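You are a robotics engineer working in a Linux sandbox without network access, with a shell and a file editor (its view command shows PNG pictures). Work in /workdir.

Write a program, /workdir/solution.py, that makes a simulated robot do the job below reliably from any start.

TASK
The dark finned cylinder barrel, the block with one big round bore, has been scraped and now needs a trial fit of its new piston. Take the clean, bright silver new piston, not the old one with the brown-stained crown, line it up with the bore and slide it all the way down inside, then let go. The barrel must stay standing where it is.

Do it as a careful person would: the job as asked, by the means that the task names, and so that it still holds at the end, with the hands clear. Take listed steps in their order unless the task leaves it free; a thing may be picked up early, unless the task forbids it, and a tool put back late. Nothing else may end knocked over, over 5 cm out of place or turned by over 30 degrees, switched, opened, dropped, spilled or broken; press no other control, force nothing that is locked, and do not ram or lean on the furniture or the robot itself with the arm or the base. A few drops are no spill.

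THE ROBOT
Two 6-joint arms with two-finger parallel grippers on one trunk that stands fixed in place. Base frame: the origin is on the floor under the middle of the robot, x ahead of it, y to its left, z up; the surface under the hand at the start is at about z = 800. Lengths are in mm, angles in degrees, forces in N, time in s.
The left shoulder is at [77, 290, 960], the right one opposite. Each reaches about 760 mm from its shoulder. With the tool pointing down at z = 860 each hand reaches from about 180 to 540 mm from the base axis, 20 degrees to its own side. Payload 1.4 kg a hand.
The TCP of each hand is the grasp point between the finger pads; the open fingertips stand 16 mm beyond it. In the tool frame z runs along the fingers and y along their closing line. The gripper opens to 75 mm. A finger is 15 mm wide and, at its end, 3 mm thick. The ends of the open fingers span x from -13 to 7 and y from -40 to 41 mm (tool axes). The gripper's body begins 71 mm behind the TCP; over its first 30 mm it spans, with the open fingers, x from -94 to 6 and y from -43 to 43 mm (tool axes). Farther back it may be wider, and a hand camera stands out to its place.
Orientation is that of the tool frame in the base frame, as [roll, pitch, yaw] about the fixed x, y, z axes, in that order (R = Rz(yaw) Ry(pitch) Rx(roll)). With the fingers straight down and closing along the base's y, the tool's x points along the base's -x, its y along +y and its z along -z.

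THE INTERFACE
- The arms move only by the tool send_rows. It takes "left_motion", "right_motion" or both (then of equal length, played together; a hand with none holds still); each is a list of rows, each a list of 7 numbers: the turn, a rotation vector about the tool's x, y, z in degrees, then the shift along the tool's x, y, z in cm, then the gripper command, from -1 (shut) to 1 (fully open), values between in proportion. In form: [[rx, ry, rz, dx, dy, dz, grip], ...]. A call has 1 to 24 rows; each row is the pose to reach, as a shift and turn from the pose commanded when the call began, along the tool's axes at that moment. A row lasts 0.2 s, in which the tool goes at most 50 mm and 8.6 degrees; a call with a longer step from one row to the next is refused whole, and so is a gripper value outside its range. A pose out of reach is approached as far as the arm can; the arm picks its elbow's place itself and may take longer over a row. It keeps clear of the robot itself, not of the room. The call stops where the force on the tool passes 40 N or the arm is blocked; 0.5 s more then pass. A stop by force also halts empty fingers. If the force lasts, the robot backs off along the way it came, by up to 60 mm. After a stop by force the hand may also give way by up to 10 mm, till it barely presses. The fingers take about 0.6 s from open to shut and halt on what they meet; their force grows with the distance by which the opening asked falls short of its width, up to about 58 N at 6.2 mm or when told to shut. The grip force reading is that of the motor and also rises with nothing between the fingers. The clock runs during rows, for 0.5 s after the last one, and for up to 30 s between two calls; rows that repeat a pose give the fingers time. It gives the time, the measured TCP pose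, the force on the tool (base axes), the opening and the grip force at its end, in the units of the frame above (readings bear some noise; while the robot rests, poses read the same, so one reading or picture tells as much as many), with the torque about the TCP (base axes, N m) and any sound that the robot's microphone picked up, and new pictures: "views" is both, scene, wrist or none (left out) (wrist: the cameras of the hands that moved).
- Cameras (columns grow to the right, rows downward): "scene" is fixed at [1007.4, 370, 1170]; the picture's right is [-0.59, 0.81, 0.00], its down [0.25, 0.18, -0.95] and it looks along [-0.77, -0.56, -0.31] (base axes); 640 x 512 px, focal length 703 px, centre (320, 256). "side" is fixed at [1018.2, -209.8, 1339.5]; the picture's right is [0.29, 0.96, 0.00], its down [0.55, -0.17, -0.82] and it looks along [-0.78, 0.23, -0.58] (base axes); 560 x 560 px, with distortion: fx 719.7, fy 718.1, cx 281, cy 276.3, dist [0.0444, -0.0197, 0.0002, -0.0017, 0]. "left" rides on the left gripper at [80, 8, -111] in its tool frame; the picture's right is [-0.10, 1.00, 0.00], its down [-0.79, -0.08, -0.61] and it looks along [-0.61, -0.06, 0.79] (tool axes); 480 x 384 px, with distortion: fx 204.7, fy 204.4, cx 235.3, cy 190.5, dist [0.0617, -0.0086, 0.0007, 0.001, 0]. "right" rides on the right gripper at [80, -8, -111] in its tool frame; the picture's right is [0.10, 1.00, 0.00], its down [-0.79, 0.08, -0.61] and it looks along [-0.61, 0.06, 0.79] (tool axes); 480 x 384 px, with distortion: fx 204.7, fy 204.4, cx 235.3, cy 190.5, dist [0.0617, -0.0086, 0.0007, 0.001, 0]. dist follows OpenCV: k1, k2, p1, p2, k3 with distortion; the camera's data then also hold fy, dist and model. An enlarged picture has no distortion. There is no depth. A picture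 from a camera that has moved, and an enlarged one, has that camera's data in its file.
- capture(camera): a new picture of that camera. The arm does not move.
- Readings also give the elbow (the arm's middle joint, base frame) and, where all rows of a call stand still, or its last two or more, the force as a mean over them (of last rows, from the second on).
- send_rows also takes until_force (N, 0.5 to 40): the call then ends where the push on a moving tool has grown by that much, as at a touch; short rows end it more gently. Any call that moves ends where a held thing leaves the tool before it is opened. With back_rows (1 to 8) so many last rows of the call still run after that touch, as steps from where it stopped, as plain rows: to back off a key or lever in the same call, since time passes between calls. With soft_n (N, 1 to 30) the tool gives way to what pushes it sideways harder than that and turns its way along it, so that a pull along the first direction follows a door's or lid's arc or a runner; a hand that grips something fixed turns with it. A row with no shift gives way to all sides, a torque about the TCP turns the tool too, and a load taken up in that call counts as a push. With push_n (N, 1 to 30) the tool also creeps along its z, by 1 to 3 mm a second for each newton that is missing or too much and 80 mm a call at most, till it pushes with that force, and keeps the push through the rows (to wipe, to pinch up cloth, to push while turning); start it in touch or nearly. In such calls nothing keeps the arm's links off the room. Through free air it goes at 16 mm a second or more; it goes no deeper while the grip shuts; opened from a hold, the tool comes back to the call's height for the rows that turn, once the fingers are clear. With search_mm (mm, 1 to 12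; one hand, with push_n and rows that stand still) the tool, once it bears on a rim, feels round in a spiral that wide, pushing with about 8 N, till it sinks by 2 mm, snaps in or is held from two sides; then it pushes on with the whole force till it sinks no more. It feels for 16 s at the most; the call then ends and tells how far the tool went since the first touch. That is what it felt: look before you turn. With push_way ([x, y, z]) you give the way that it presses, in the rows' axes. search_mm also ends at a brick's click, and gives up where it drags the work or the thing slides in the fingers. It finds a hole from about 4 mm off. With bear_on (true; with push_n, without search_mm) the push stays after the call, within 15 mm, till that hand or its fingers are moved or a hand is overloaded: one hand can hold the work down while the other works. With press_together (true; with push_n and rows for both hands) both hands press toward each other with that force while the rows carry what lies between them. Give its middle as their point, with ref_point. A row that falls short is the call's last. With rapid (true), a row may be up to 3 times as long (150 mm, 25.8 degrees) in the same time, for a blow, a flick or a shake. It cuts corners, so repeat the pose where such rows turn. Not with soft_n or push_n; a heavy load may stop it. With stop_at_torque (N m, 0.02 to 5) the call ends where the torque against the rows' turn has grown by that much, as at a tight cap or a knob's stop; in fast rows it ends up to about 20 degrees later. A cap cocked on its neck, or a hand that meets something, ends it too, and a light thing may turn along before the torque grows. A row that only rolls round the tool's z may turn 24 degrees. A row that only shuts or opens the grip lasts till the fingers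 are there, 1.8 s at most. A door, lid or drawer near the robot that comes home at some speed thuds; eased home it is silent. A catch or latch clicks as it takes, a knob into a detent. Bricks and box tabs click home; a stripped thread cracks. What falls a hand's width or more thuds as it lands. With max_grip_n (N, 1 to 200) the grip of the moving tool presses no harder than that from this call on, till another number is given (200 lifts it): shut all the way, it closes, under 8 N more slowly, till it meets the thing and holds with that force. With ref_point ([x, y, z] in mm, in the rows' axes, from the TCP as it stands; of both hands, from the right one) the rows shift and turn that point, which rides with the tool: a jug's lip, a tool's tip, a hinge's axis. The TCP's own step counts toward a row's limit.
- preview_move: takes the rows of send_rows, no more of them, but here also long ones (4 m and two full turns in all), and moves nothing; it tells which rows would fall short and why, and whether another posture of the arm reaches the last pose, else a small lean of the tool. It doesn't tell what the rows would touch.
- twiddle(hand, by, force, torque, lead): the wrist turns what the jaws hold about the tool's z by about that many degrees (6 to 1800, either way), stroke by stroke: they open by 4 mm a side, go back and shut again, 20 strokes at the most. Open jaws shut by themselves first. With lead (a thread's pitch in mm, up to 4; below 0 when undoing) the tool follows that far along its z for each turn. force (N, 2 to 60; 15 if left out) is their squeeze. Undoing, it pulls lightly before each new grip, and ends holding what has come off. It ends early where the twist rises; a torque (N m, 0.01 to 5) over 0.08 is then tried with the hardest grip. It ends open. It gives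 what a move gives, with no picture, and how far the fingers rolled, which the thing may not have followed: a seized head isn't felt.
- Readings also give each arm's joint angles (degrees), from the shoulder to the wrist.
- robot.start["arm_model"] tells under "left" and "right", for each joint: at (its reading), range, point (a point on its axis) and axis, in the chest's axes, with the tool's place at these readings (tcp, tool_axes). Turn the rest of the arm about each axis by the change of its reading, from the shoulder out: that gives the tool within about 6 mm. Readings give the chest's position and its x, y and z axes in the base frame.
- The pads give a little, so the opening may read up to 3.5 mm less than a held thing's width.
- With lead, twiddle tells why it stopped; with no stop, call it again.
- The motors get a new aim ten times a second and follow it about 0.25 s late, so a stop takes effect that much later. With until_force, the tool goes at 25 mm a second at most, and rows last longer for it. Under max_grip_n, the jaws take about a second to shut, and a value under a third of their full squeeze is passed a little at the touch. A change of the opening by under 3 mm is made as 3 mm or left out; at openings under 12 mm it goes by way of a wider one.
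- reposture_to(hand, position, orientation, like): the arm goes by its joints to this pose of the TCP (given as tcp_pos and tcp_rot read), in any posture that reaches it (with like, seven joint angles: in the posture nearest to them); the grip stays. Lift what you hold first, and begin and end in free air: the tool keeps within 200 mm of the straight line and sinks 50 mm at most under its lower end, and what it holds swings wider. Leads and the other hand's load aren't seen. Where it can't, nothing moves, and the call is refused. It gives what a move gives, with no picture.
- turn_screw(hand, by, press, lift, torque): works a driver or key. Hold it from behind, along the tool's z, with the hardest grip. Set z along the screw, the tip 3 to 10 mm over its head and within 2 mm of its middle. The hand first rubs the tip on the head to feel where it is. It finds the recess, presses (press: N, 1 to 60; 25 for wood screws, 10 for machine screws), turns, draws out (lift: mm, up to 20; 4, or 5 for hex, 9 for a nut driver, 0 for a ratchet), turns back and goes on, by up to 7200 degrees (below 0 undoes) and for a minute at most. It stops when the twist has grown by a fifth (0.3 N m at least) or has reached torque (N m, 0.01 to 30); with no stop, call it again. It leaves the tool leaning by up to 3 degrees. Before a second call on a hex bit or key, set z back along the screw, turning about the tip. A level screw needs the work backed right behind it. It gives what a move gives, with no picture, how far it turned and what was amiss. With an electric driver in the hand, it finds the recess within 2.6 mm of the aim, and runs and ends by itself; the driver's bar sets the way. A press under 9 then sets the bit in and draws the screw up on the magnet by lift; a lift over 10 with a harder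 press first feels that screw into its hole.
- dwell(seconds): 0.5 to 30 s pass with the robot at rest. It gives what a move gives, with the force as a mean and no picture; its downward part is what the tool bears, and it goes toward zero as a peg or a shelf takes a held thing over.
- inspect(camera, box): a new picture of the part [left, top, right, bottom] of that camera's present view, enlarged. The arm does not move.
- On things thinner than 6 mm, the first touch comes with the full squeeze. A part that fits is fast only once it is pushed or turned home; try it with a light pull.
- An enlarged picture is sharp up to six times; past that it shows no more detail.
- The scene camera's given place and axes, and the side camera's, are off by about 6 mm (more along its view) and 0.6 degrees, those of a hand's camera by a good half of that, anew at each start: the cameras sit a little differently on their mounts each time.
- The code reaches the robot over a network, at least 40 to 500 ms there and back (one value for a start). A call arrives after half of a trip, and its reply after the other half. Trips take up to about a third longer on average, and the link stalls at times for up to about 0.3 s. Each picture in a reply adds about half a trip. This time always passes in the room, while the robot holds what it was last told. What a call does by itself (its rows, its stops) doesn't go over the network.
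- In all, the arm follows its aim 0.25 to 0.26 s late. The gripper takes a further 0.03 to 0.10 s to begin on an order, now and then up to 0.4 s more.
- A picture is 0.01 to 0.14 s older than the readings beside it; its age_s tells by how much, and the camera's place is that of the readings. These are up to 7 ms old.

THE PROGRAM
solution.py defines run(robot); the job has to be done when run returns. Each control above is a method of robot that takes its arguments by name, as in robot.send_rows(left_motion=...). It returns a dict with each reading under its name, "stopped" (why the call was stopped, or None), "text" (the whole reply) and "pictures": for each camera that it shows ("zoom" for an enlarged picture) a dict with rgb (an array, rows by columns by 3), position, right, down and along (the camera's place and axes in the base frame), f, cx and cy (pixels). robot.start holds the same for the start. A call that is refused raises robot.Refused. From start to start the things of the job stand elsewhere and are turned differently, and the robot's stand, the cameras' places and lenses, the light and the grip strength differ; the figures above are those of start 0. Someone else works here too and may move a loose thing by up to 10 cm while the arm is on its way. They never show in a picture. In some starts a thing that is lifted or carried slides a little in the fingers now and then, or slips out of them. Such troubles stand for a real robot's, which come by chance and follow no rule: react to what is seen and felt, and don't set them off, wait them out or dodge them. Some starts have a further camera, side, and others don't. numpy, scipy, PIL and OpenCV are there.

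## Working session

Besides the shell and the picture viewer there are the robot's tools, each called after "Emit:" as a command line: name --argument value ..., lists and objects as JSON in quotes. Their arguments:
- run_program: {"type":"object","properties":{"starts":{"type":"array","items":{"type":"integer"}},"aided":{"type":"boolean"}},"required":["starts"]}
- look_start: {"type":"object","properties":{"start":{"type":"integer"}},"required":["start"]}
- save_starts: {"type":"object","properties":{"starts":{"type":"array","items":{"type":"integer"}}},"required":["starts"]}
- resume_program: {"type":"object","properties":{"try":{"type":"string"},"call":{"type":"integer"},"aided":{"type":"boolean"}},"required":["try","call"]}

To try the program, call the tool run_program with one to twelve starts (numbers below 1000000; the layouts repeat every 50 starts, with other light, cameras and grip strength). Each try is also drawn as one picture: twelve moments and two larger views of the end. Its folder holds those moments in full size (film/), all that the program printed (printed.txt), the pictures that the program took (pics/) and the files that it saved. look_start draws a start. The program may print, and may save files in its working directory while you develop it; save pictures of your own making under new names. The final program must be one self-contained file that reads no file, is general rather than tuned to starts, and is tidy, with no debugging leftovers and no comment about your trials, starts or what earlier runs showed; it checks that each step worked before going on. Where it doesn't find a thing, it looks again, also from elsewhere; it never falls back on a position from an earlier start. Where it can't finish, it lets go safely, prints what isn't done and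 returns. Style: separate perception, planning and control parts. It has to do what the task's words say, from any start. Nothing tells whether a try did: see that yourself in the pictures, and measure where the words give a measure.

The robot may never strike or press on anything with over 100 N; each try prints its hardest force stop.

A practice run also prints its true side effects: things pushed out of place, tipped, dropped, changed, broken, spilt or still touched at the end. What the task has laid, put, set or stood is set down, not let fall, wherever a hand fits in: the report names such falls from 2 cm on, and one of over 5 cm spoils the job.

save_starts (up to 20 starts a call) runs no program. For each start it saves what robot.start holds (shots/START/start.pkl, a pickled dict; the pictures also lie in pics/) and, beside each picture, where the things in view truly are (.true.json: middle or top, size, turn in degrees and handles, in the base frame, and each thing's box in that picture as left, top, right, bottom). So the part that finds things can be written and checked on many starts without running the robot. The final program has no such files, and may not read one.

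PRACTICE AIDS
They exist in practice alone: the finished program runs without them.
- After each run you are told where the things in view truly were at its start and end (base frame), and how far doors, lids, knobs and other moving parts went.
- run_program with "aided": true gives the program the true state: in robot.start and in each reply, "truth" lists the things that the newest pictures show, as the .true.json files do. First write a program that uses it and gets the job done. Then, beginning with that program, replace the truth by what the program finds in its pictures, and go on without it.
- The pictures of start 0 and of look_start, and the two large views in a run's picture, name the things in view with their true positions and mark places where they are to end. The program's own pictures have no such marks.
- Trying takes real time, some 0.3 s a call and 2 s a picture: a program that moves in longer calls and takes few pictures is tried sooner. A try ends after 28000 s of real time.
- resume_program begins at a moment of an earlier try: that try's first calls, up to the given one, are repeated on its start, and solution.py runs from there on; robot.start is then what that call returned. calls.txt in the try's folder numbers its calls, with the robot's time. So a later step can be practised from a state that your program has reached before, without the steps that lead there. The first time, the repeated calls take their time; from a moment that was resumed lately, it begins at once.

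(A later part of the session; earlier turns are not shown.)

```bash
cd /workdir && cat src/10_perception.py
```

```text
# ---------------------------------------------------------------- perception

class View:
    """A picture together with its camera."""

    def __init__(self, picture):
        self.rgb = np.asarray(picture["rgb"], np.float32)
        self.eye = np.array(picture["position"], float)
        self.axes = np.array([picture[k] for k in ("right", "down", "along")], float)
        self.focal = np.array([picture["f"], picture.get("fy", picture["f"])], float)
        self.middle = np.array([picture["cx"], picture["cy"]], float)
        self.lens = np.array(picture.get("dist", np.zeros(5)), float)
        self.size = np.array(self.rgb.shape[1::-1])

    def project(self, points):
        """Pixels of points; those behind or far beside the camera land outside the picture."""
        local = (points - self.eye) @ self.axes.T
        depth = np.maximum(local[..., 2], 1e-3)
        x, y = np.clip(local[..., 0] / depth, -2, 2), np.clip(local[..., 1] / depth, -2, 2)
        if self.lens.any():
            k1, k2, p1, p2, k3 = self.lens
            r2 = x * x + y * y
            gain = 1 + r2 * (k1 + r2 * (k2 + r2 * k3))
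            x, y = (x * gain + 2 * p1 * x * y + p2 * (r2 + 2 * x * x),
                    y * gain + 2 * p2 * x * y + p1 * (r2 + 2 * y * y))
        return np.stack([x, y], -1) * self.focal + self.middle

    def shows(self, pixels):
        return np.all((pixels >= 1) & (pixels <= self.size - 2), axis=-1)

    def scale_at(self, point):
        """Pixels to a mm."""
        return self.focal[0] / np.maximum((point - self.eye) @ self.axes[2], 1.0)

    def placed(self, eye, axes):
        """The same picture and lens with the camera at another place."""
        view = copy.copy(self)
        view.eye, view.axes = eye, axes
        return view

    def box_round(self, point, span):
        """The part of the picture that shows `span` mm round a point, or None."""
        middle = self.project(point)
        if not self.shows(middle):
            return None
        half = np.minimum(self.size / 2, self.size / self.size[1] * span / 2 * self.scale_at(point))
        middle = np.clip(middle, half, self.size - half)
        return [int(round(v)) for v in (*(middle - half), *(middle + half))]


def sample(image, pixels):
    pixels = pixels.astype(np.float32)
    return cv2.remap(image, pixels, None, cv2.INTER_LINEAR, borderMode=cv2.BORDER_REPLICATE)


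def lookup(image, pixels, *layer):
    columns = np.clip(np.rint(pixels[..., 0]), 0, image.shape[1] - 1).astype(int)
    rows = np.clip(np.rint(pixels[..., 1]), 0, image.shape[0] - 1).astype(int)
    return image[(rows, columns, *layer)]


def curve_normals(pixels):
    tangent = np.gradient(pixels, axis=-2) + 1e-9
    return unit(tangent[..., ::-1] * [-1, 1])


@dataclass
class Round:
    """The piston (by the middle of its crown) or the bore (by the middle of its mouth)."""
    centre: np.ndarray
    axis: np.ndarray
    quality: float = 0.0

    @property
    def foot(self):
        """The middle of the piston's lower end."""
        return self.centre - PISTON_HEIGHT * self.axis

    def facing(self, eye):
        """Two directions across the axis, the first toward the eye, and the eye's distance."""
        toward = eye - self.centre
        toward = toward - (toward @ self.axis)[..., None] * self.axis
        return unit(toward), np.cross(self.axis, unit(toward)), np.linalg.norm(toward, axis=-1)

    def points(self, eye, angles, depths, radius):
        """Points on a cylinder round the axis; angle 0 (radians) faces the eye."""
        front, side, _ = self.facing(eye)
        angles, depths = np.broadcast_arrays(angles, depths)
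        ring = (np.cos(angles)[..., None] * front[..., None, :]
                + np.sin(angles)[..., None] * side[..., None, :])
        return self.centre[..., None, :] + radius * ring - depths[..., None] * self.axis

    def nudged(self, step, eye):
        front, side, _ = self.facing(eye)
        axis = unit(self.axis + np.radians(step[3]) * front + np.radians(step[4]) * side)
        return Round(self.centre + step[:3], axis)


def piston_outline(piston, eye, density, rings=RING_DEPTHS):
    """The piston's visible curves, as (kind, weight in the quality, points)."""
    def arc(start, end, depth, radius=PISTON_RADIUS):
        count = max(3, int(abs(end - start) * radius * density))
        return piston.points(eye, np.linspace(start, end, count), depth, radius)

    limb = np.arccos(PISTON_RADIUS / np.maximum(piston.facing(eye)[2], 26.0))[..., None]
    height = unit(eye - np.mean(np.atleast_2d(piston.centre), axis=0)) @ piston.axis
    flank = np.linspace(5.0, NOTCH_DEPTH - 1, max(3, int(36 * density)))
    curves = [("edge", 1.0, piston.points(eye, side * limb, flank, PISTON_RADIUS))
              for side in (-1, 1)]
    curves.append(("edge", 1.0, arc(-1.3, 1.3, 0.0, CROWN_RADIUS)))
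    if height > 0.2:
        curves.append(("edge", 1.0, arc(1.5, 2 * np.pi - 1.5, 0.0, CROWN_RADIUS)))
    curves += [("edge", 0.5, arc(-1.25, 1.25, depth)) for depth in (NOTCH_DEPTH, PISTON_HEIGHT)]
    curves += [("line", 1.0, arc(-1.25, 1.25, depth)) for depth in rings]
    return curves


def plain_piston_outline(piston, eye, density):
    """The rings help to know the piston, but their glints would skew a fine fit."""
    return piston_outline(piston, eye, density, rings=())


def bore_outline(bore, eye, density):
    angles = np.linspace(-np.pi, np.pi, int(240 * density), endpoint=False)
    return [("rim", 1.0, bore.points(eye, angles, 0.0, BORE_RADIUS))]


def finger_outline(rot, opening):
    """The outline of the fingertips as their own camera sees it, for a TCP given as a Round."""
    def outline(tcp, eye, density):
        curves = []
        for side in (-1, 1):
            for start, end in FINGER_EDGES:
                count = max(3, int(1.5 * density * np.linalg.norm(np.subtract(end, start))))
                edge = (np.linspace(start, end, count) + [0, opening / 2, 0]) * [1, side, 1]
                curves.append(("rim", 1.0, tcp.centre[..., None, :] + edge[::side] @ rot.T))
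        return curves
    return outline


def piston_mask(view, piston, margin=1.0):
    """Nonzero where the piston hides what lies behind it."""
    angles = np.linspace(-np.pi, np.pi, 60)
    ends = [piston.points(view.eye, angles, depth, PISTON_RADIUS + margin)
            for depth in (-margin, PISTON_HEIGHT + margin)]
    hull = cv2.convexHull(np.rint(view.project(np.vstack(ends))).astype(np.int32))
    return cv2.fillConvexPoly(np.zeros(view.rgb.shape[:2], np.uint8), hull, 1)


def match_curve(view, image, kind, points, reach, hidden):
    """Seeks a curve in the picture, within `reach` mm to either side of where it is expected.

    Gives its pixels, normals, the offsets found (px) and how clear each is (0 to 1).
    """
    pixels = view.project(points)
    normals = curve_normals(pixels)
    scale = float(np.mean(view.scale_at(points)))
    step = max(0.5, reach * scale / 12)
    half = max(1, round((1.1 * scale if kind == "line" else max(1.0, 0.3 * scale)) / step))
    count = int(np.ceil(reach * scale / step)) + 1
    offsets = np.arange(-count - half, count + half + 1) * step
    profile = sample(image, pixels[:, None] + offsets[:, None] * normals[:, None])
    profile = uniform_filter1d(profile, 3 if kind == "rim" else 5, axis=0, mode="nearest")
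    inner, between, outer = profile[:, :-2 * half], profile[:, half:-half], profile[:, 2 * half:]
    level = (inner + outer).mean(-1) / 2
    if kind == "line":
        response = (np.minimum(inner, outer) + (inner + outer) / 2 - 2 * between).mean(-1) / 2
        clarity = response / (0.06 * level + 2)
    elif kind == "rim":
        response = (outer - inner).mean(-1)
        clarity = response / (0.5 * level + 4)
    else:
        response = np.sqrt(((outer - inner) ** 2).mean(-1))
        clarity = response / (0.06 * level + 2)
    offsets = offsets[half:-half]
    peak = (response[:, 1:-1] >= response[:, :-2]) & (response[:, 1:-1] > response[:, 2:])
    clarity = np.where(peak, np.maximum(clarity[:, 1:-1], 0), 0)
    nearness = np.exp(-0.5 * (offsets[1:-1] / (0.7 * reach * scale)) ** 2)
    best = np.argmax(np.sqrt(clarity) * nearness, axis=1)
    rows = np.arange(len(best))
    before, at, after = (response[rows, best + k] for k in range(3))
    shift = 0.5 * (before - after) / np.minimum(before - 2 * at + after, -1e-6)
    clarity = clarity[rows, best] ** 2
    seen = view.shows(pixels)
    if hidden is not None:
        seen &= lookup(hidden, pixels) == 0
    return (pixels, normals, offsets[best + 1] + step * np.clip(shift, -1, 1),
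            clarity / (1 + clarity), seen)


def fit(view, outline, guess, hidden=None, sway=6.0, slack=100.0,
        reaches=(3, 3, 2, 2, 1.4, 1.0, 0.7, 0.7)):
    """Draws a guess onto the edges in the picture.

    `sway` is how far the guess's axis may be off, `slack` how far its centre.
    """
    scale = view.scale_at(guess.centre)
    image = cv2.GaussianBlur(view.rgb, (0, 0), max(0.6, 0.18 * scale))
    pose = guess
    for reach in reaches:
        curves = outline(pose, view.eye, 0.8)
        matches = [match_curve(view, image, kind, points, max(reach, 1.5 / scale), hidden)
                   for kind, _, points in curves]
        pixels, normals, offsets, clarity, seen = map(np.concatenate, zip(*matches))
        slopes = []
        for step in np.eye(5) * 0.01:
            moved = outline(pose.nudged(step, view.eye), view.eye, 0.8)
            moved = np.concatenate([points for _, _, points in moved])
            if len(moved) != len(pixels):
                return Round(pose.centre, pose.axis)
            slopes.append(((view.project(moved) - pixels) * normals).sum(1) / 0.01)
        slopes, misses = np.array(slopes).T / scale, offsets / scale
        front, side, _ = pose.facing(view.eye)
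        lean = np.degrees([(guess.axis - pose.axis) @ front, (guess.axis - pose.axis) @ side])
        spread = max(0.3 * reach, 0.5 / scale)
        damping = np.diag((3 * spread / np.array([slack] * 3 + [sway] * 2)) ** 2)
        pull = damping @ np.r_[guess.centre - pose.centre, lean]
        step = np.zeros(5)
        for width in (3, 2, 1, 1, 1):
            weights = seen * clarity / (1 + ((misses - slopes @ step) / width / spread) ** 2) ** 2
            step = np.linalg.solve(slopes.T * weights @ slopes + damping,
                                   slopes.T * weights @ misses + pull)
        pose = pose.nudged(step, view.eye)
        if not 0.6 < view.scale_at(pose.centre) / scale < 1.6:
            return Round(guess.centre, guess.axis)
    share = seen * np.concatenate([np.full(len(points), weight) for _, weight, points in curves])
    agreement = clarity * np.exp(-0.5 * ((misses - slopes @ step) / spread) ** 2)
    pose.quality = float(agreement @ (share > 0) / max(share.sum(), 0.3 * len(share)))
    return pose


def edge_maps(view, scale, tolerance):
    """How clear an edge runs near each pixel, for 16 directions of rising brightness."""
    grey = cv2.GaussianBlur(view.rgb.mean(2), (0, 0), max(0.6, 0.35 * scale))
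    gy, gx = np.gradient(grey * max(1.0, 0.6 * scale))
    contrast = np.hypot(gx, gy) / (0.03 * grey + 1.5)
    strength = contrast ** 2 / (1 + contrast ** 2)
    direction = np.arctan2(gy, gx)
    width = 2 * max(1, round(tolerance * scale)) + 1
    disc = cv2.getStructuringElement(cv2.MORPH_ELLIPSE, (width, width))
    layers = [strength * np.maximum(np.cos(direction - k * np.pi / 8), 0) ** 8 for k in range(16)]
    layers = [cv2.blur(cv2.dilate(layer.astype(np.float32), disc), (3, 3)) for layer in layers]
    return grey, np.stack(layers, -1)


def edge_support(view, maps, kind, points):
    """For each of many placings of a curve, how well the edges run along it."""
    pixels = view.project(points)
    normals = curve_normals(pixels)
    way = np.rint(np.arctan2(normals[..., 1], normals[..., 0]) * 8 / np.pi).astype(int)
    along, against, left, right = (lookup(maps, pixels, (way + k) % 16) for k in (0, 8, 4, 12))
    if kind == "edge":
        along = np.maximum(along, against)
    elif kind == "line":
        along = (along + against) / 2
    elif kind == "rim":
        along = along - 0.3 * against
    return (along - 0.5 * np.maximum(left, right)) * view.shows(pixels), pixels


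def piston_colours(view, piston):
    """The colours of the crown and of the skirt."""
    crown = piston.points(view.eye, np.linspace(-1.5, 1.5, 8), 0.0, 12.0)
    skirt = piston.points(view.eye, np.tile(np.linspace(-1.1, 1.1, 6), 2),
                          np.repeat([16.0, 28.0], 6), PISTON_RADIUS)
    return [np.median(lookup(view.rgb, view.project(points)), axis=-2) for points in (crown, skirt)]


def crown_looks_stained(view, piston):
    """A stained crown is darker and browner than the skirt, whatever the light."""
    crown, skirt = piston_colours(view, piston)
    red, _, blue = (crown + 1) / (skirt + 1)
    in_sight = unit(view.eye - piston.centre) @ piston.axis > 0.25
    return in_sight and blue < max(0.7, 0.85 * red)


def mouth_is_clear(view, bore):
    """A crown that hangs in the bore shines behind the near rim; a seated one is out of sight."""
    grey = view.rgb.mean(2)
    arcs = [bore.points(view.eye, middle + np.linspace(-0.55, 0.55, 15), 0.0, 20.0)
            for middle in (0.0, np.pi)]
    near, far = np.median(lookup(grey, view.project(np.array(arcs))), axis=1)
    level = np.percentile(grey, 70)
    return bore.quality > FAIR_FIT and far < 0.45 * level and near < 1.5 * far + 0.05 * level


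def clutter(view, spot):
    """How strong the edges are round a spot on the bench; bare bench gives little."""
    angles = np.linspace(-np.pi, np.pi, 120)
    pixels = view.project(np.stack([Round(spot, UP).points(view.eye, angles, 0.0, radius)
                                    for radius in np.arange(5.0, 60.0, 3.0)]))
    grey = sample(cv2.GaussianBlur(view.rgb.mean(2), (0, 0), 1.0), pixels)
    unseen = 1 - view.shows(pixels).mean()
    return unseen + np.percentile(np.abs(np.diff(grey, axis=0)), 98) / (np.median(grey) + 1)


def piston_scores(view, grey, maps, placings):
    curves = piston_outline(placings, view.eye, 0.16)
    weights = (1.5, 1.5) + tuple(weight for _, weight, _ in curves[2:])
    support = sum(weight * edge_support(view, maps, kind, points)[0].mean(1)
                  for weight, (kind, _, points) in zip(weights, curves)) / sum(weights)
    for colour in piston_colours(view, placings):
        brightness = colour.mean(1) / np.percentile(grey, 70)
        tint = np.ptp(colour, axis=1) / (colour.max(1) + 1)
        support -= np.maximum(0.5 - brightness, 0) + np.maximum(tint - 0.25, 0)
    return support


def bore_scores(view, grey, maps, placings, hidden=None):
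    (kind, _, points), = bore_outline(placings, view.eye, 0.15)
    support, pixels = edge_support(view, maps, kind, points)
    angles = np.linspace(-np.pi, np.pi, 16, endpoint=False)
    inside = view.project(placings.points(view.eye, angles, 0.0, np.tile([[19.0], [9.0]], (8, 1))))
    light = np.clip(4 * lookup(grey, inside) / np.percentile(grey, 70) - 0.5, 0, 1)
    open_rim = 1.0 if hidden is None else lookup(hidden, pixels) == 0
    open_inside = 1.0 if hidden is None else lookup(hidden, inside) == 0
    return (support * open_rim).mean(1) - (light * open_inside).mean(1)


class Placer:
    """Ranks many possible places of a thing by the edges in one picture."""

    def __init__(self, view, scores, near, tolerance):
        self.view, self.scores, self.tolerance = view, scores, tolerance
        self.grey, self.maps = edge_maps(view, float(view.scale_at(near)), tolerance)

    def best(self, centres, axis, count):
        """The best few centres, no two of them alike in the picture."""
        view = self.view
        centres = centres[view.shows(view.project(centres))]
        if not len(centres):
            return []
        values = np.concatenate([self.scores(view, self.grey, self.maps, Round(part, axis))
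                                 for part in np.array_split(centres, len(centres) // 4000 + 1)])
        pixels, scales = view.project(centres), view.scale_at(centres)
        found = []
        while len(found) < count and np.isfinite(values.max()):
            k = np.argmax(values)
            found.append(Round(centres[k], axis, float(values[k])))
            alike = np.linalg.norm(pixels - pixels[k], axis=1) < 8 * self.tolerance * scales[k]
            values[alike] = -np.inf
        return found


def bench_grid(height, step=2.5):
    x, y = np.meshgrid(np.arange(*WORK_X, step), np.arange(*WORK_Y, step))
    return np.column_stack([x.ravel(), y.ravel(), np.full(x.size, height)])


def sight_grid(view, centre, across, along, step=2.0, ratio=1.045):
    """Centres round a guess: `across` mm beside the line of sight, `along` mm on it."""
    distance = np.linalg.norm(centre - view.eye)
    sight = (centre - view.eye) / distance
    side = unit(np.cross(sight, view.axes[1]))
    offsets = np.arange(-across, across + step / 2, step)
    a, b = (v.reshape(-1, 1) for v in np.meshgrid(offsets, offsets))
    rays = unit(distance * sight + a * side + b * np.cross(sight, side))
    count = int(round(along / distance / (ratio - 1)))
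    return np.concatenate([view.eye + rays * distance * ratio ** k
                           for k in range(-count, count + 1)])


def best_of(fits):
    return max(fits, key=lambda found: found.quality)


def find(view, outline, scores, guess, spread, sway, hidden=None):
    """The best fit near a guess, sought ever more widely till one is good."""
    best = fit(view, outline, guess, hidden, sway)
    if best.quality > GOOD_FIT:
        return best
    placer = Placer(view, scores, guess.centre, 1.2)
    placings = placer.best(sight_grid(view, guess.centre, spread, spread), guess.axis, 3)
    best = best_of([best] + [fit(view, outline, placing, hidden, sway) for placing in placings])
    for placing in placings[:2]:
        if best.quality > GOOD_FIT:
            break
        nearby = sight_grid(view, placing.centre, 6, 0.06 * np.linalg.norm(guess.centre - view.eye))
        leans = [guess.nudged([0, 0, 0, a * sway, b * sway], view.eye).axis
                 for a in (-0.7, 0, 0.7) for b in (-0.7, 0, 0.7)]
        leaning = [found for axis in leans for found in placer.best(nearby, axis, 1)]
        leaning.sort(key=lambda found: -found.quality)
        best = best_of([best] + [fit(view, outline, found, hidden, sway) for found in leaning[:3]])
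    return best


def find_piston(view, guess, spread, sway):
    best = find(view, piston_outline, piston_scores, guess, spread, sway)
    ring_pitch = np.mean(np.diff(RING_DEPTHS)) * best.axis
    if best.quality < GOOD_FIT:
        shifted = [Round(best.centre + k * ring_pitch, best.axis) for k in (-1, 1)]
        best = best_of([best] + [fit(view, piston_outline, each, sway=sway) for each in shifted])
    fine = fit(view, plain_piston_outline, best, sway=sway, reaches=(1.4, 1.0, 0.7, 0.7, 0.5))
    return Round(fine.centre, fine.axis, best.quality)


def find_new_piston(view, guess, spread, sway):
    piston = find_piston(view, guess, spread, sway)
    return Round(piston.centre, piston.axis) if crown_looks_stained(view, piston) else piston


def find_piston_on(view, mouth):
    """A piston that rests askew on the bore's mouth. End on, the rim would pass for one."""
    placer = Placer(view, piston_scores, mouth, 1.2)
    leans = np.arange(-42.0, 43.0, 7.0)
    axes = turn_matrix([(a, b, 0) for a in leans for b in leans if np.hypot(a, b) < 45]) @ UP
    placings = []
    for axis in axes[axes @ unit(view.eye - mouth) < 0.75]:
        placings += placer.best(sight_grid(view, mouth + PISTON_HEIGHT * axis, 16, 16), axis, 1)
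    placings.sort(key=lambda placing: -placing.quality)
    return best_of([find_piston(view, placing, 6, 4) for placing in placings[:3]])


def find_bore(view, guess, spread, sway, piston=None):
    """A piston may hide a part of the bore."""
    hidden = None if piston is None else piston_mask(view, piston)
    return find(view, bore_outline, lambda *args: bore_scores(*args, hidden), guess, spread, sway,
                hidden)


def follow_bore(view, bore, piston):
    """A finer place for a known, upright bore of which the piston hides much."""
    return fit(view, bore_outline, Round(bore.centre, UP), piston_mask(view, piston), 0.2, 2.0)


def find_fingers(view, pos, rot, opening):
    """Where the TCP lies by the fingertips in the hand's own picture."""
    outline = finger_outline(rot, opening)

    def scores(view, grey, maps, placings):
        return np.mean([edge_support(view, maps, kind, points)[0].mean(1)
                        for kind, _, points in outline(placings, view.eye, 0.3)], axis=0)

    centres = sight_grid(view, pos, 14, 18, step=1.0, ratio=1.015)
    placings = Placer(view, scores, pos, 0.5).best(centres, rot[:, 2], 2)
    return best_of([fit(view, outline, placing, reaches=(2, 1.4, 1.0, 0.7, 0.7))
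                    for placing in placings])


@dataclass
class Sought:
    """A thing to look for on the bench."""
    name: str
    height: float
    scores: Callable
    find: Callable

    def seek(self, camera, sway, rises=(0.0,)):
        """Ranks places in a whole picture and checks them in close-ups; None if none holds.

        `rises` are further heights to try, for a camera whose lean is not well known.
        """
        view = camera.picture()
        grid = np.vstack([bench_grid(self.height + rise) for rise in rises])
        best = Round(grid.mean(0), UP)
        for placing in Placer(view, self.scores, best.centre, 1.5).best(grid, UP, 4):
            close_up = camera.close_up(placing.centre, 120)
            best = best_of([best, self.find(close_up, placing, 10, sway)])
            if best.quality > GOOD_FIT:
                break
        return best if best.quality > FAIR_FIT else None

    def grounded(self, found, eye):
        """Weighs the distance told by the thing's size against that told by its known height."""
        sight = unit(found.centre - eye)
        place = found.centre + sight[2] * sight * (self.height - found.centre[2])
        return flat(place) + self.height * UP


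NEW_PISTON = Sought("the new piston", CROWN_Z, piston_scores, find_new_piston)
BORE = Sought("the barrel's bore", DECK_Z, bore_scores, find_bore)
```

```bash
cd /workdir && cat dev/trace.py dev/m29.py dev/m24.py; ls; ls dev old
```

```text
# ======================= dev tracing (not part of the final program)
import pickle,time,functools
np.set_printoptions(linewidth=200,suppress=True,precision=2)
SAVED=[]; T={'t':0}; ROBOT=[None]; NO_SIDE='half'
def fmt(t): return 'None' if t is None else f'{t.centre.round(1)} {np.degrees(t.axis[:2]).round(1)} q{t.quality:.2f}'
LOG=open('log.txt','w'); _print=print
def log(*a): _print(f"[{T['t']:.0f}]",*a,file=LOG,flush=True)
def print(*a): _print(*a); log(*a)
def keep(tag,view,**kw):
    SAVED.append(dict(tag=tag,rgb=view.rgb.astype(np.uint8),eye=view.eye,axes=view.axes,focal=view.focal,middle=view.middle,lens=view.lens,
        **{k:((v.centre,v.axis,v.quality) if isinstance(v,Round) else v) for k,v in kw.items()}))
def after(owner,name):
    def deco(f):
        g=owner[name] if isinstance(owner,dict) else getattr(owner,name)
        def w(*a,**k):
            t=time.process_time(); r=g(*a,**k); T['dt']=time.process_time()-t; f(r,*a,**k); return r
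        owner.__setitem__(name,w) if isinstance(owner,dict) else setattr(owner,name,w)
    return deco
G=globals()
@after(G,'find_piston')
def _(r,view,guess,spread,sway):
    keep('piston',view,piston=r,guess=guess,spread=spread,sway=sway); log(f'  piston#{len(SAVED)-1}',fmt(r),'moved',(r.centre-guess.centre).round(1),'clean',not crown_looks_stained(view,r),f'el{unit(view.eye-r.centre)@r.axis:.2f}',f"{T['dt']:.1f}s")
@after(G,'find_bore')
def _(r,view,guess,spread,sway,piston=None):
    keep('bore',view,bore=r,piston=piston,guess=guess,spread=spread,sway=sway); log(f'  bore#{len(SAVED)-1}',fmt(r),'moved',(r.centre-guess.centre).round(1),f"{T['dt']:.1f}s")
BORE.find=find_bore
@after(G,'follow_bore')
def _(r,view,guess,piston):
    keep('follow',view,bore=r,piston=piston); log(f'  follow#{len(SAVED)-1}',fmt(r),'moved',(r.centre-guess.centre).round(1))
@after(G,'find_fingers')
def _(r,view,pos,rot,opening): log('  fingers',((r.centre-pos)@rot).round(1),round(r.quality,2))
@after(G,'plan_job')
def _(r,models,crown,bore,view,reserve): log('PLAN',r,crown,bore,f"{T['dt']:.1f}s")
@after(G,'mouth_is_clear')
def _(r,view,bore): log('mouth clear',r,np.median(lookup(view.rgb.mean(2),view.project(np.array([bore.points(view.eye,m+np.linspace(-.6,.6,15),0.,19.) for m in(0,np.pi)]))),axis=1),np.percentile(view.rgb.mean(2),70))
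@after(Job,'locate')
def _(r,job,sought): log('LOCATED',sought.name,r)
@after(Hand,'see_held')
def _(r,h,view=None): log('  held',fmt(h.held),'open',h.opening)
@after(Hand,'level_by')
def _(r,h,u,z): log('  lean',turn_vector(h.lean).round(1),'sag',h.sag[2].round(1))
@after(Hand,'set_opening')
def _(r,h,o): log('opening',o,'->',h.opening,'at',h.pos)
@after(Guide,'move')
def _(r,g,offset,tilt,strengths,load=0,twist=0):
    log('MOVE to',np.round(offset,1),f't{tilt:.1f} F{load:.1f} w{twist:.0f} ->',g.offset.round(1),np.degrees(g.frame@g.piston.axis)[:2].round(1),'bend',round(g.hand.angles[2]))
_read=Hand.read
def read(self,reply):
    T['t']=reply['t']
    extra=[l for l in reply.get('text','').split('\n') if l and (not l.startswith(('left','right','chest','t:')) or ' hand ' in l)]
    if reply is not self.robot.start and (extra or reply.get('stopped')): log('   REPLY',reply.get('stopped'),extra,reply[self.name+'_tcp_pos'],reply[self.name+'_opening'])
    _read(self,reply)
Hand.read=read
_run=run
def run(robot):
    if NO_SIDE=='half' and int(robot.start['pictures']['scene']['position'][0])%2 or NO_SIDE is True: log('NO SIDE'); robot.start['pictures'].pop('side',None)
    try: _run(robot)
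    finally: pickle.dump(SAVED,open('views.pkl','wb'))
# squirt the piston out to about r=TARGET, then run the job
_r3=run
def setup(job):
    job.clear_hands(); crown=job.locate(NEW_PISTON)
    hand=job.take_hand('right' if crown[1]<0 else 'left')
    rot=tool_rot(hand.model.azimuth(crown),65); h=heading(rot)
    hand.travel(at_travel_height(crown+3*standoff(rot)),rot); hand.calibrate_camera()
    p=hand.see_standing_piston(Round(crown,UP),45,7)
    r=lambda: float(np.hypot(p.centre[0]-77,p.centre[1]-290*hand.side))
    hand.settle(p.centre-70*h+45*UP-rot@TIP_CORNER,rot,3); p=hand.see_standing_piston(p,45,3)
    hand.set_opening(20)
    hand.settle(p.centre-40*h-6*UP-rot@TIP_CORNER,rot,2); p=hand.see_standing_piston(p,20,3)
    for _ in range(12):
        if r()>716: break
        hand.move_by(np.r_[min(15,720-r())*h,0,0,0],3); p=hand.see_standing_piston(p,20,3); print('r',r())
    hand.move_by(np.r_[-40*h+20*UP,0,0,0]); hand.set_opening(75); job.clear_hands(); return True
def run(robot):
    job=Job(robot); any(job.works(setup,job) for _ in range(3))
    for name,hand in job.hands.items():
        hand.sag=np.zeros(3); hand.lean=np.eye(3); hand.read(robot.dwell(seconds=.5))
    G['Job']=lambda robot:job
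    _r3(robot)
# force: drop over the barrel
_hover=Fitting.hover; N=[0]
def hover(self,offset,tilt):
    _hover(self,offset,tilt); N[0]+=1
    if N[0]==DROP[0]:
        h=self.hand; log('FORCED DROP at',self.offset); held=h.held; h.set_opening(60); h.rise(); h.set_opening(0); h.held=held; h.send([STILL])
Fitting.hover=hover
DROP=[0]; _r2=run
def run(robot):
    DROP[0]=1+int(abs(robot.start['pictures']['scene']['position'][1]))%3; _r2(robot)
dev
old
pics
runs
shots
solution.py
src
start0
dev:
a.txt
b.txt
base.py
e1.py
e2.py
e3.py
e4.py
e5.py
e6.py
e7.py
e8.py
jt.py
kin.py
lib.py
m1.py
m10.py
m11.py
m12.py
m13.py
m14.py
m15.py
m16.py
m17.py
m18.py
m19.py
m20.py
m21.py
m22.py
m23.py
m24.py
m25.py
m26.py
m27.py
m28.py
m29.py
m30.py
m31.py
m4.py
m5.py
m6.py
m7.py
m8.py
m9.py
ms.py
pio.py
s.png
s1.png
sheet.py
t1.py
t10.py
t11.py
t12.py
t13.py
t14.py
t15.py
t16.py
t17.py
t18.py
t19.py
t2.py
t20.py
t21.py
t22.py
t23.py
t3.py
t4.py
t5.py
t6.py
t7.py
t8.py
t9.py
trace.py
truth.py
vv.py

old:
src_v1
src_v2
src_v3
```

```bash
cd /workdir && ls runs | tail -12; for d in runs/065_start38 runs/065_start39; do echo == $d; grep -v -E "fingers|lean \[|piston#" $d/log.txt | cut -c1-260 | head -70; done
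```

```text
062_start42
062_start5
063_start39
064_start39
065_start19
065_start24
065_start28
065_start33
065_start38
065_start39
065_start46
065_start5
== runs/065_start38
[6] LOCATED the new piston [ 634.83 -107.01  838.  ]
[22] opening 20 -> 21.0 at [ 567.9  -118.5   899.21]
[24] Setback: the piston is not where it was seen.
[35] opening 75.0 -> 75.0 at [ 251.8  -417.2  1018.81]
[35] LOCATED the new piston [552.65 -58.63 838.  ]
[55] opening 20 -> 21.0 at [490.3  -79.2  897.32]
[67] r 542.612706210716
[75] r 556.7708797365798
[82] r 571.6199547023525
[88] r 586.9420258399509
[95] r 601.599491320098
[102] r 616.7312076437644
[108] r 631.3100687816722
[115] r 646.5879817820054
[123] r 661.8751479372551
[132] r 676.5953255143407
[135] r 692.9865365923946
[138] r 708.0983711178719
[143] opening 75 -> 74.6 at [637.9   -6.   850.15]
[153]   bore#20 [459.9 116.7 887.3] [-0.1  0.6] q0.85 moved [-0.1 -0.8 -0.7] 0.0s
[153] LOCATED the barrel's bore [459.81 116.4  888.  ]
[153] LOCATED the new piston [697.47  19.3  838.  ]
[153] PLAN Plan(hand='right', tilt=60, azimuth=np.float64(26.604746590282843), cost=np.float64(50.185103239336904), relay=None) [697.47  19.3  838.  ] [459.81 116.4  888.  ] 2.0s
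[185]    REPLY None ['right hand out of reach, approached as far as the arm can: row 1 (row 1: the arm is stretched; short by 7.0 mm and 0.0 degrees)'] [696.7, 25.7, 821.6] 74.6
[185] Setback: the right arm did not finish its move: out of reach.
[190]    REPLY None ['right hand out of reach, approached as far as the arm can: row 7 (row 7: the arm is stretched; short by 7.0 mm and 0.0 degrees)'] [671.4, 10.8, 958.2] 74.6
[190] Setback: the right arm did not finish its move: out of reach.
[197]   bore#25 [459.9 116.7 887.3] [-0.1  0.6] q0.85 moved [-0.1 -0.8 -0.7] 0.0s
[197] LOCATED the barrel's bore [459.81 116.39 888.  ]
[197] LOCATED the new piston [697.47  19.31 838.  ]
[197] PLAN Plan(hand='right', tilt=60, azimuth=np.float64(26.604811902667233), cost=np.float64(54.95555728005559), relay=None) [697.47  19.31 838.  ] [459.81 116.39 888.  ] 1.3s
[226]    REPLY None ['right hand out of reach, approached as far as the arm can: row 1 (row 1: the arm is stretched; short by 3.0 mm and 0.0 degrees)'] [698.8, 24.2, 831.8] 74.6
[226] Setback: the right arm did not finish its move: out of reach.
[230]    REPLY None ['right hand out of reach, approached as far as the arm can: row 7 (row 7: the arm is stretched; short by 18.0 mm and 0.0 degrees)'] [676.0, 10.3, 975.8] 74.6
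[230] Setback: the right arm did not finish its move: out of reach.
[237]   bore#30 [459.9 116.8 887.3] [-0.1  0.6] q0.85 moved [-0.1 -0.7 -0.7] 0.0s
[237] LOCATED the barrel's bore [459.82 116.41 888.  ]
[237] LOCATED the new piston [697.48  19.32 838.  ]
[237] PLAN Plan(hand='right', tilt=60, azimuth=np.float64(26.605383794777165), cost=np.float64(62.10831317403653), relay=None) [697.48  19.32 838.  ] [459.82 116.41 888.  ] 1.3s
[263]    REPLY None ['right hand out of reach, approached as far as the arm can: row 1 (row 1: the arm is stretched; short by 4.0 mm and 1.0 degrees)'] [699.6, 28.6, 839.9] 74.6
[263] Setback: the right arm did not finish its move: out of reach.
[268]    REPLY None ['right hand out of reach, approached as far as the arm can: row 7 (row 7: the arm is stretched; short by 13.0 mm and 0.0 degrees)'] [676.3, 17.2, 976.6] 74.6
[268] Setback: the right arm did not finish its move: out of reach.
[275]   bore#35 [459.9 116.8 887.3] [-0.1  0.6] q0.85 moved [-0.1 -0.7 -0.7] 0.0s
[275] LOCATED the barrel's bore [459.82 116.41 888.  ]
[275] LOCATED the new piston [697.5   19.34 838.  ]
[275] PLAN Plan(hand='right', tilt=60, azimuth=np.float64(26.60649812151734), cost=np.float64(70.22124569667992), relay=None) [697.5   19.34 838.  ] [459.82 116.41 888.  ] 1.4s
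[316]    REPLY None ['right hand out of reach, approached as far as the arm can: row 3 (row 3: the arm is stretched; short by 4.0 mm and 0.0 degrees)'] [706.1, 26.9, 862.6] 74.6
[316] Setback: the right arm did not finish its move: out of reach.
[320]    REPLY None ['right hand out of reach, approached as far as the arm can: row 6 (row 6: the arm is stretched; short by 17.0 mm and 0.0 degrees)'] [682.4, 13.4, 971.9] 74.6
[320] Setback: the right arm did not finish its move: out of reach.
[328]   bore#42 [459.9 116.8 887.3] [-0.1  0.6] q0.85 moved [-0.1 -0.7 -0.7] 0.0s
[328] LOCATED the barrel's bore [459.82 116.41 888.  ]
[328] LOCATED the new piston [697.51  19.36 838.  ]
[328] PLAN Plan(hand='right', tilt=62, azimuth=np.float64(26.607354226248148), cost=np.float64(77.03160826111466), relay=None) [697.51  19.36 838.  ] [459.82 116.41 888.  ] 1.2s
[365] opening 0 -> 48.8 at [700.8   24.3  835.45]
[369]    REPLY None ['right hand out of reach, approached as far as the arm can: row 7 (row 7: the arm is stretched; short by 17.0 mm and 0.0 degrees)'] [673.7, 10.1, 953.9] 48.8
[369] Setback: the right arm did not finish its move: out of reach.
[371]   held [-5.9 -0.1  6.8] [-50.3  -0.2] q0.61 open 48.8
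[373]    REPLY None ['right hand out of reach, approached as far as the arm can: row 3 (row 3: the arm is stretched; short by 17.0 mm and 1.0 degrees)'] [666.3, 7.5, 997.3] 48.8
[373] Setback: the right arm did not finish its move: out of reach.
[378]   held [-1.1 -0.2  9.2] [-50.5  -0.2] q0.53 open 48.5
[383]    REPLY None ['right hand out of reach, approached as far as the arm can: row 3 (row 3: the arm is stretched; short by 20.0 mm and 1.0 degrees)'] [662.9, 6.1, 1037.8] 48.5
[383] Setback: the right arm did not finish its move: out of reach.
[385]   held [-1.1 -0.2  9.3] [-50.6  -0.2] q0.47 open 48.5
[389]    REPLY None ['right hand out of reach, approached as far as the arm can: row 3 (row 3: the arm is stretched; short by 6.0 mm and 0.0 degrees)'] [657.8, 6.6, 1032.1] 48.5
[389] Setback: the right arm did not finish its move: out of reach.
[389]   bore#54 [460. 117. 887.] [-0.1  0.6] q0.86 moved [-0.  -0.5 -1. ] 0.0s
[389] LOCATED the barrel's bore [459.85 116.56 888.  ]
[442] LOCATED the new piston None
== runs/065_start39
[3] LOCATED the new piston [620.99 -49.8  838.  ]
[28] opening 20 -> 21.4 at [546.1  -69.2  897.03]
[45] r 597.7851670578357
[49] r 612.0830936319597
[57] r 626.223713095031
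[60] r 641.7932303735328
[63] r 657.5077839653924
[71] r 670.680566216381
[76] r 687.6533767081904
[84] r 701.3214306275202
[92] r 717.5790152789809
[96] opening 75 -> 74.5 at [657.4  -22.3  849.47]
[106]   bore#13 [490.9 199.  886. ] [-0.2  0.4] q0.84 moved [-1.6  1.5 -2. ] 0.0s
[106] LOCATED the barrel's bore [491.67 198.39 888.  ]
[106] LOCATED the new piston [728.18   3.91 838.  ]
[106] PLAN Plan(hand='left', tilt=62, azimuth=np.float64(-23.906754963901026), cost=np.float64(112.42217966209353), relay=None) [728.18   3.91 838.  ] [491.67 198.39 888.  ] 1.6s
[134]    REPLY None ['left hand out of reach, approached as far as the arm can: row 3 (row 3: the arm is stretched; short by 8.0 mm and 0.0 degrees)'] [727.2, 17.3, 861.3] 75.1
[134] Setback: the left arm did not finish its move: out of reach.
[138]    REPLY None ['left hand out of reach, approached as far as the arm can: row 6 (row 6: the arm is stretched; short by 22.0 mm and 0.0 degrees)'] [696.8, 32.0, 931.3] 75.1
[138] Setback: the left arm did not finish its move: out of reach.
[146]   bore#18 [490.9 199.  886. ] [-0.2  0.3] q0.84 moved [-1.6  1.5 -2. ] 0.0s
[146] LOCATED the barrel's bore [491.68 198.38 888.  ]
[146] LOCATED the new piston [728.19   3.91 838.  ]
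[146] PLAN Plan(hand='left', tilt=65, azimuth=np.float64(-23.906812369786774), cost=np.float64(72.89432648773379), relay=array([688.19,   3.91, 800.  ])) [728.19   3.91 838.  ] [491.68 198.38 888.  ] 0.6s
[182]    REPLY None ['left hand out of reach, approached as far as the arm can: row 2 (row 2: the arm is stretched; short by 6.0 mm and 0.0 degrees)'] [728.3, 12.2, 831.7] 75.1
[182] Setback: the left arm did not finish its move: out of reach.
[194]   bore#24 [491. 199. 886.] [-0.2  0.4] q0.84 moved [-1.5  1.5 -2. ] 0.0s
[194] LOCATED the barrel's bore [491.68 198.38 888.  ]
[194] LOCATED the new piston [728.19   3.91 838.  ]
[194] PLAN Plan(hand='left', tilt=65, azimuth=np.float64(-23.906840047909068), cost=np.float64(72.89674136133792), relay=array([688.19,   3.91, 800.  ])) [728.19   3.91 838.  ] [491.68 198.38 888.  ] 0.9s
[226]    REPLY None ['left hand out of reach, approached as far as the arm can: row 2 (row 2: the arm is stretched; short by 4.0 mm and 0.0 degrees)'] [732.4, 14.4, 847.5] 75.1
[226] Setback: the left arm did not finish its move: out of reach.
[238]   bore#30 [490.9 199.  886. ] [-0.2  0.3] q0.84 moved [-1.6  1.5 -2. ] 0.0s
[238] LOCATED the barrel's bore [491.66 198.4  888.  ]
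[238] LOCATED the new piston [728.18   3.91 838.  ]
[238] PLAN Plan(hand='left', tilt=65, azimuth=np.float64(-23.90685658755308), cost=np.float64(72.89077251398147), relay=array([688.18,   3.91, 800.  ])) [728.18   3.91 838.  ] [491.66 198.4  888.  ] 0.6s
[267]    REPLY None ['left hand out of reach, approached as far as the arm can: row 2 (row 2: the arm is stretched; short by 10.0 mm and 2.0 degrees)'] [728.0, 15.0, 826.1] 75.1
[267] Setback: the left arm did not finish its move: out of reach.
[279]   bore#36 [491. 199. 886.] [-0.2  0.4] q0.84 moved [-1.5  1.5 -2. ] 0.0s
[279] LOCATED the barrel's bore [491.68 198.38 888.  ]
[279] LOCATED the new piston [728.19   3.91 838.  ]
[279] PLAN Plan(hand='left', tilt=65, azimuth=np.float64(-23.906963421379565), cost=np.float64(72.89527133637955), relay=array([688.19,   3.91, 800.  ])) [728.19   3.91 838.  ] [491.68 198.38 888.  ] 0.7s
[312]    REPLY None ['left hand out of reach, approached as far as the arm can: row 1 (row 1: the arm is stretched; short by 5.0 mm and 0.0 degrees)'] [729.0, 11.2, 845.5] 75.1
[312] Setback: the left arm did not finish its move: out of reach.
[317]    REPLY None ['left hand out of reach, approached as far as the arm can: row 8 (row 8: the arm is stretched; short by 6.0 mm and 0.0 degrees)'] [705.5, 19.8, 993.0] 75.1
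[317] Setback: the left arm did not finish its move: out of reach.
[325]   bore#42 [490.9 199.  886. ] [-0.2  0.3] q0.84 moved [-1.6  1.5 -2. ] 0.0s
[325] LOCATED the barrel's bore [491.67 198.39 888.  ]
[325] LOCATED the new piston [728.18   3.91 838.  ]
[325] PLAN Plan(hand='left', tilt=65, azimuth=np.float64(-23.90683938335206), cost=np.float64(72.88687800938129), relay=array([688.18,   3.91, 800.  ])) [728.18   3.91 838.  ] [491.67 198.39 888.  ] 0.7s
[355]    REPLY None ['left hand out of reach, approached as far as the arm can: row 1 (row 1: the arm is stretched; short by 4.0 mm and 0.0 degrees)'] [731.8, 13.2, 843.9] 75.1
[355] Setback: the left arm did not finish its move: out of reach.
[367]   bore#48 [490.9 199.  886. ] [-0.2  0.4] q0.84 moved [-1.6  1.5 -2. ] 0.0s
[367] LOCATED the barrel's bore [491.67 198.39 888.  ]
[367] LOCATED the new piston [728.18   3.91 838.  ]
[367] PLAN Plan(hand='left', tilt=65, azimuth=np.float64(-23.906777010806618), cost=np.float64(72.88913256589619), relay=array([688.18,   3.91, 800.  ])) [728.18   3.91 838.  ] [491.67 198.39 888.  ] 0.7s
[398]    REPLY None ['left hand out of reach, approached as far as the arm can: row 2 (row 2: the arm is stretched; short by 6.0 mm and 0.0 degrees)'] [733.5, 12.7, 853.4] 75.1
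[398] Setback: the left arm did not finish its move: out of reach.
[403]    REPLY None ['left hand out of reach, approached as far as the arm can: row 7 (row 7: the arm is stretched; short by 13.0 mm and 0.0 degrees)'] [710.5, 23.1, 981.6] 75.1
[403] Setback: the left arm did not finish its move: out of reach.
[410]   bore#54 [490.9 199.  886. ] [-0.2  0.4] q0.84 moved [-1.6  1.5 -2. ] 0.0s
[410] LOCATED the barrel's bore [491.68 198.38 888.  ]
[410] LOCATED the new piston [728.19   3.9  838.  ]
[410] PLAN Plan(hand='left', tilt=65, azimuth=np.float64(-23.906971286033667), cost=np.float64(72.90243512061565), relay=array([688.19,   3.9 , 800.  ])) [728.19   3.9  838.  ] [491.68 198.38 888.  ] 0.6s
[438]    REPLY None ['left hand out of reach, approached as far as the arm can: row 2 (row 2: the arm is stretched; short by 4.0 mm and 0.0 degrees)'] [728.2, 15.8, 828.1] 75.1
[438] Setback: the left arm did not finish its move: out of reach.
[450]   bore#60 [490.9 199.  886. ] [-0.2  0.4] q0.84 moved [-1.6  1.5 -2. ] 0.0s
[450] LOCATED the barrel's bore [491.66 198.4  888.  ]
[450] LOCATED the new piston [728.19   3.91 838.  ]
[450] PLAN Plan(hand='left', tilt=65, azimuth=np.float64(-23.906879607725465), cost=np.float64(72.89362991170233), relay=array([688.19,   3.91, 800.  ])) [728.19   3.91 838.  ] [491.66 198.4  888.  ] 0.6s
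```

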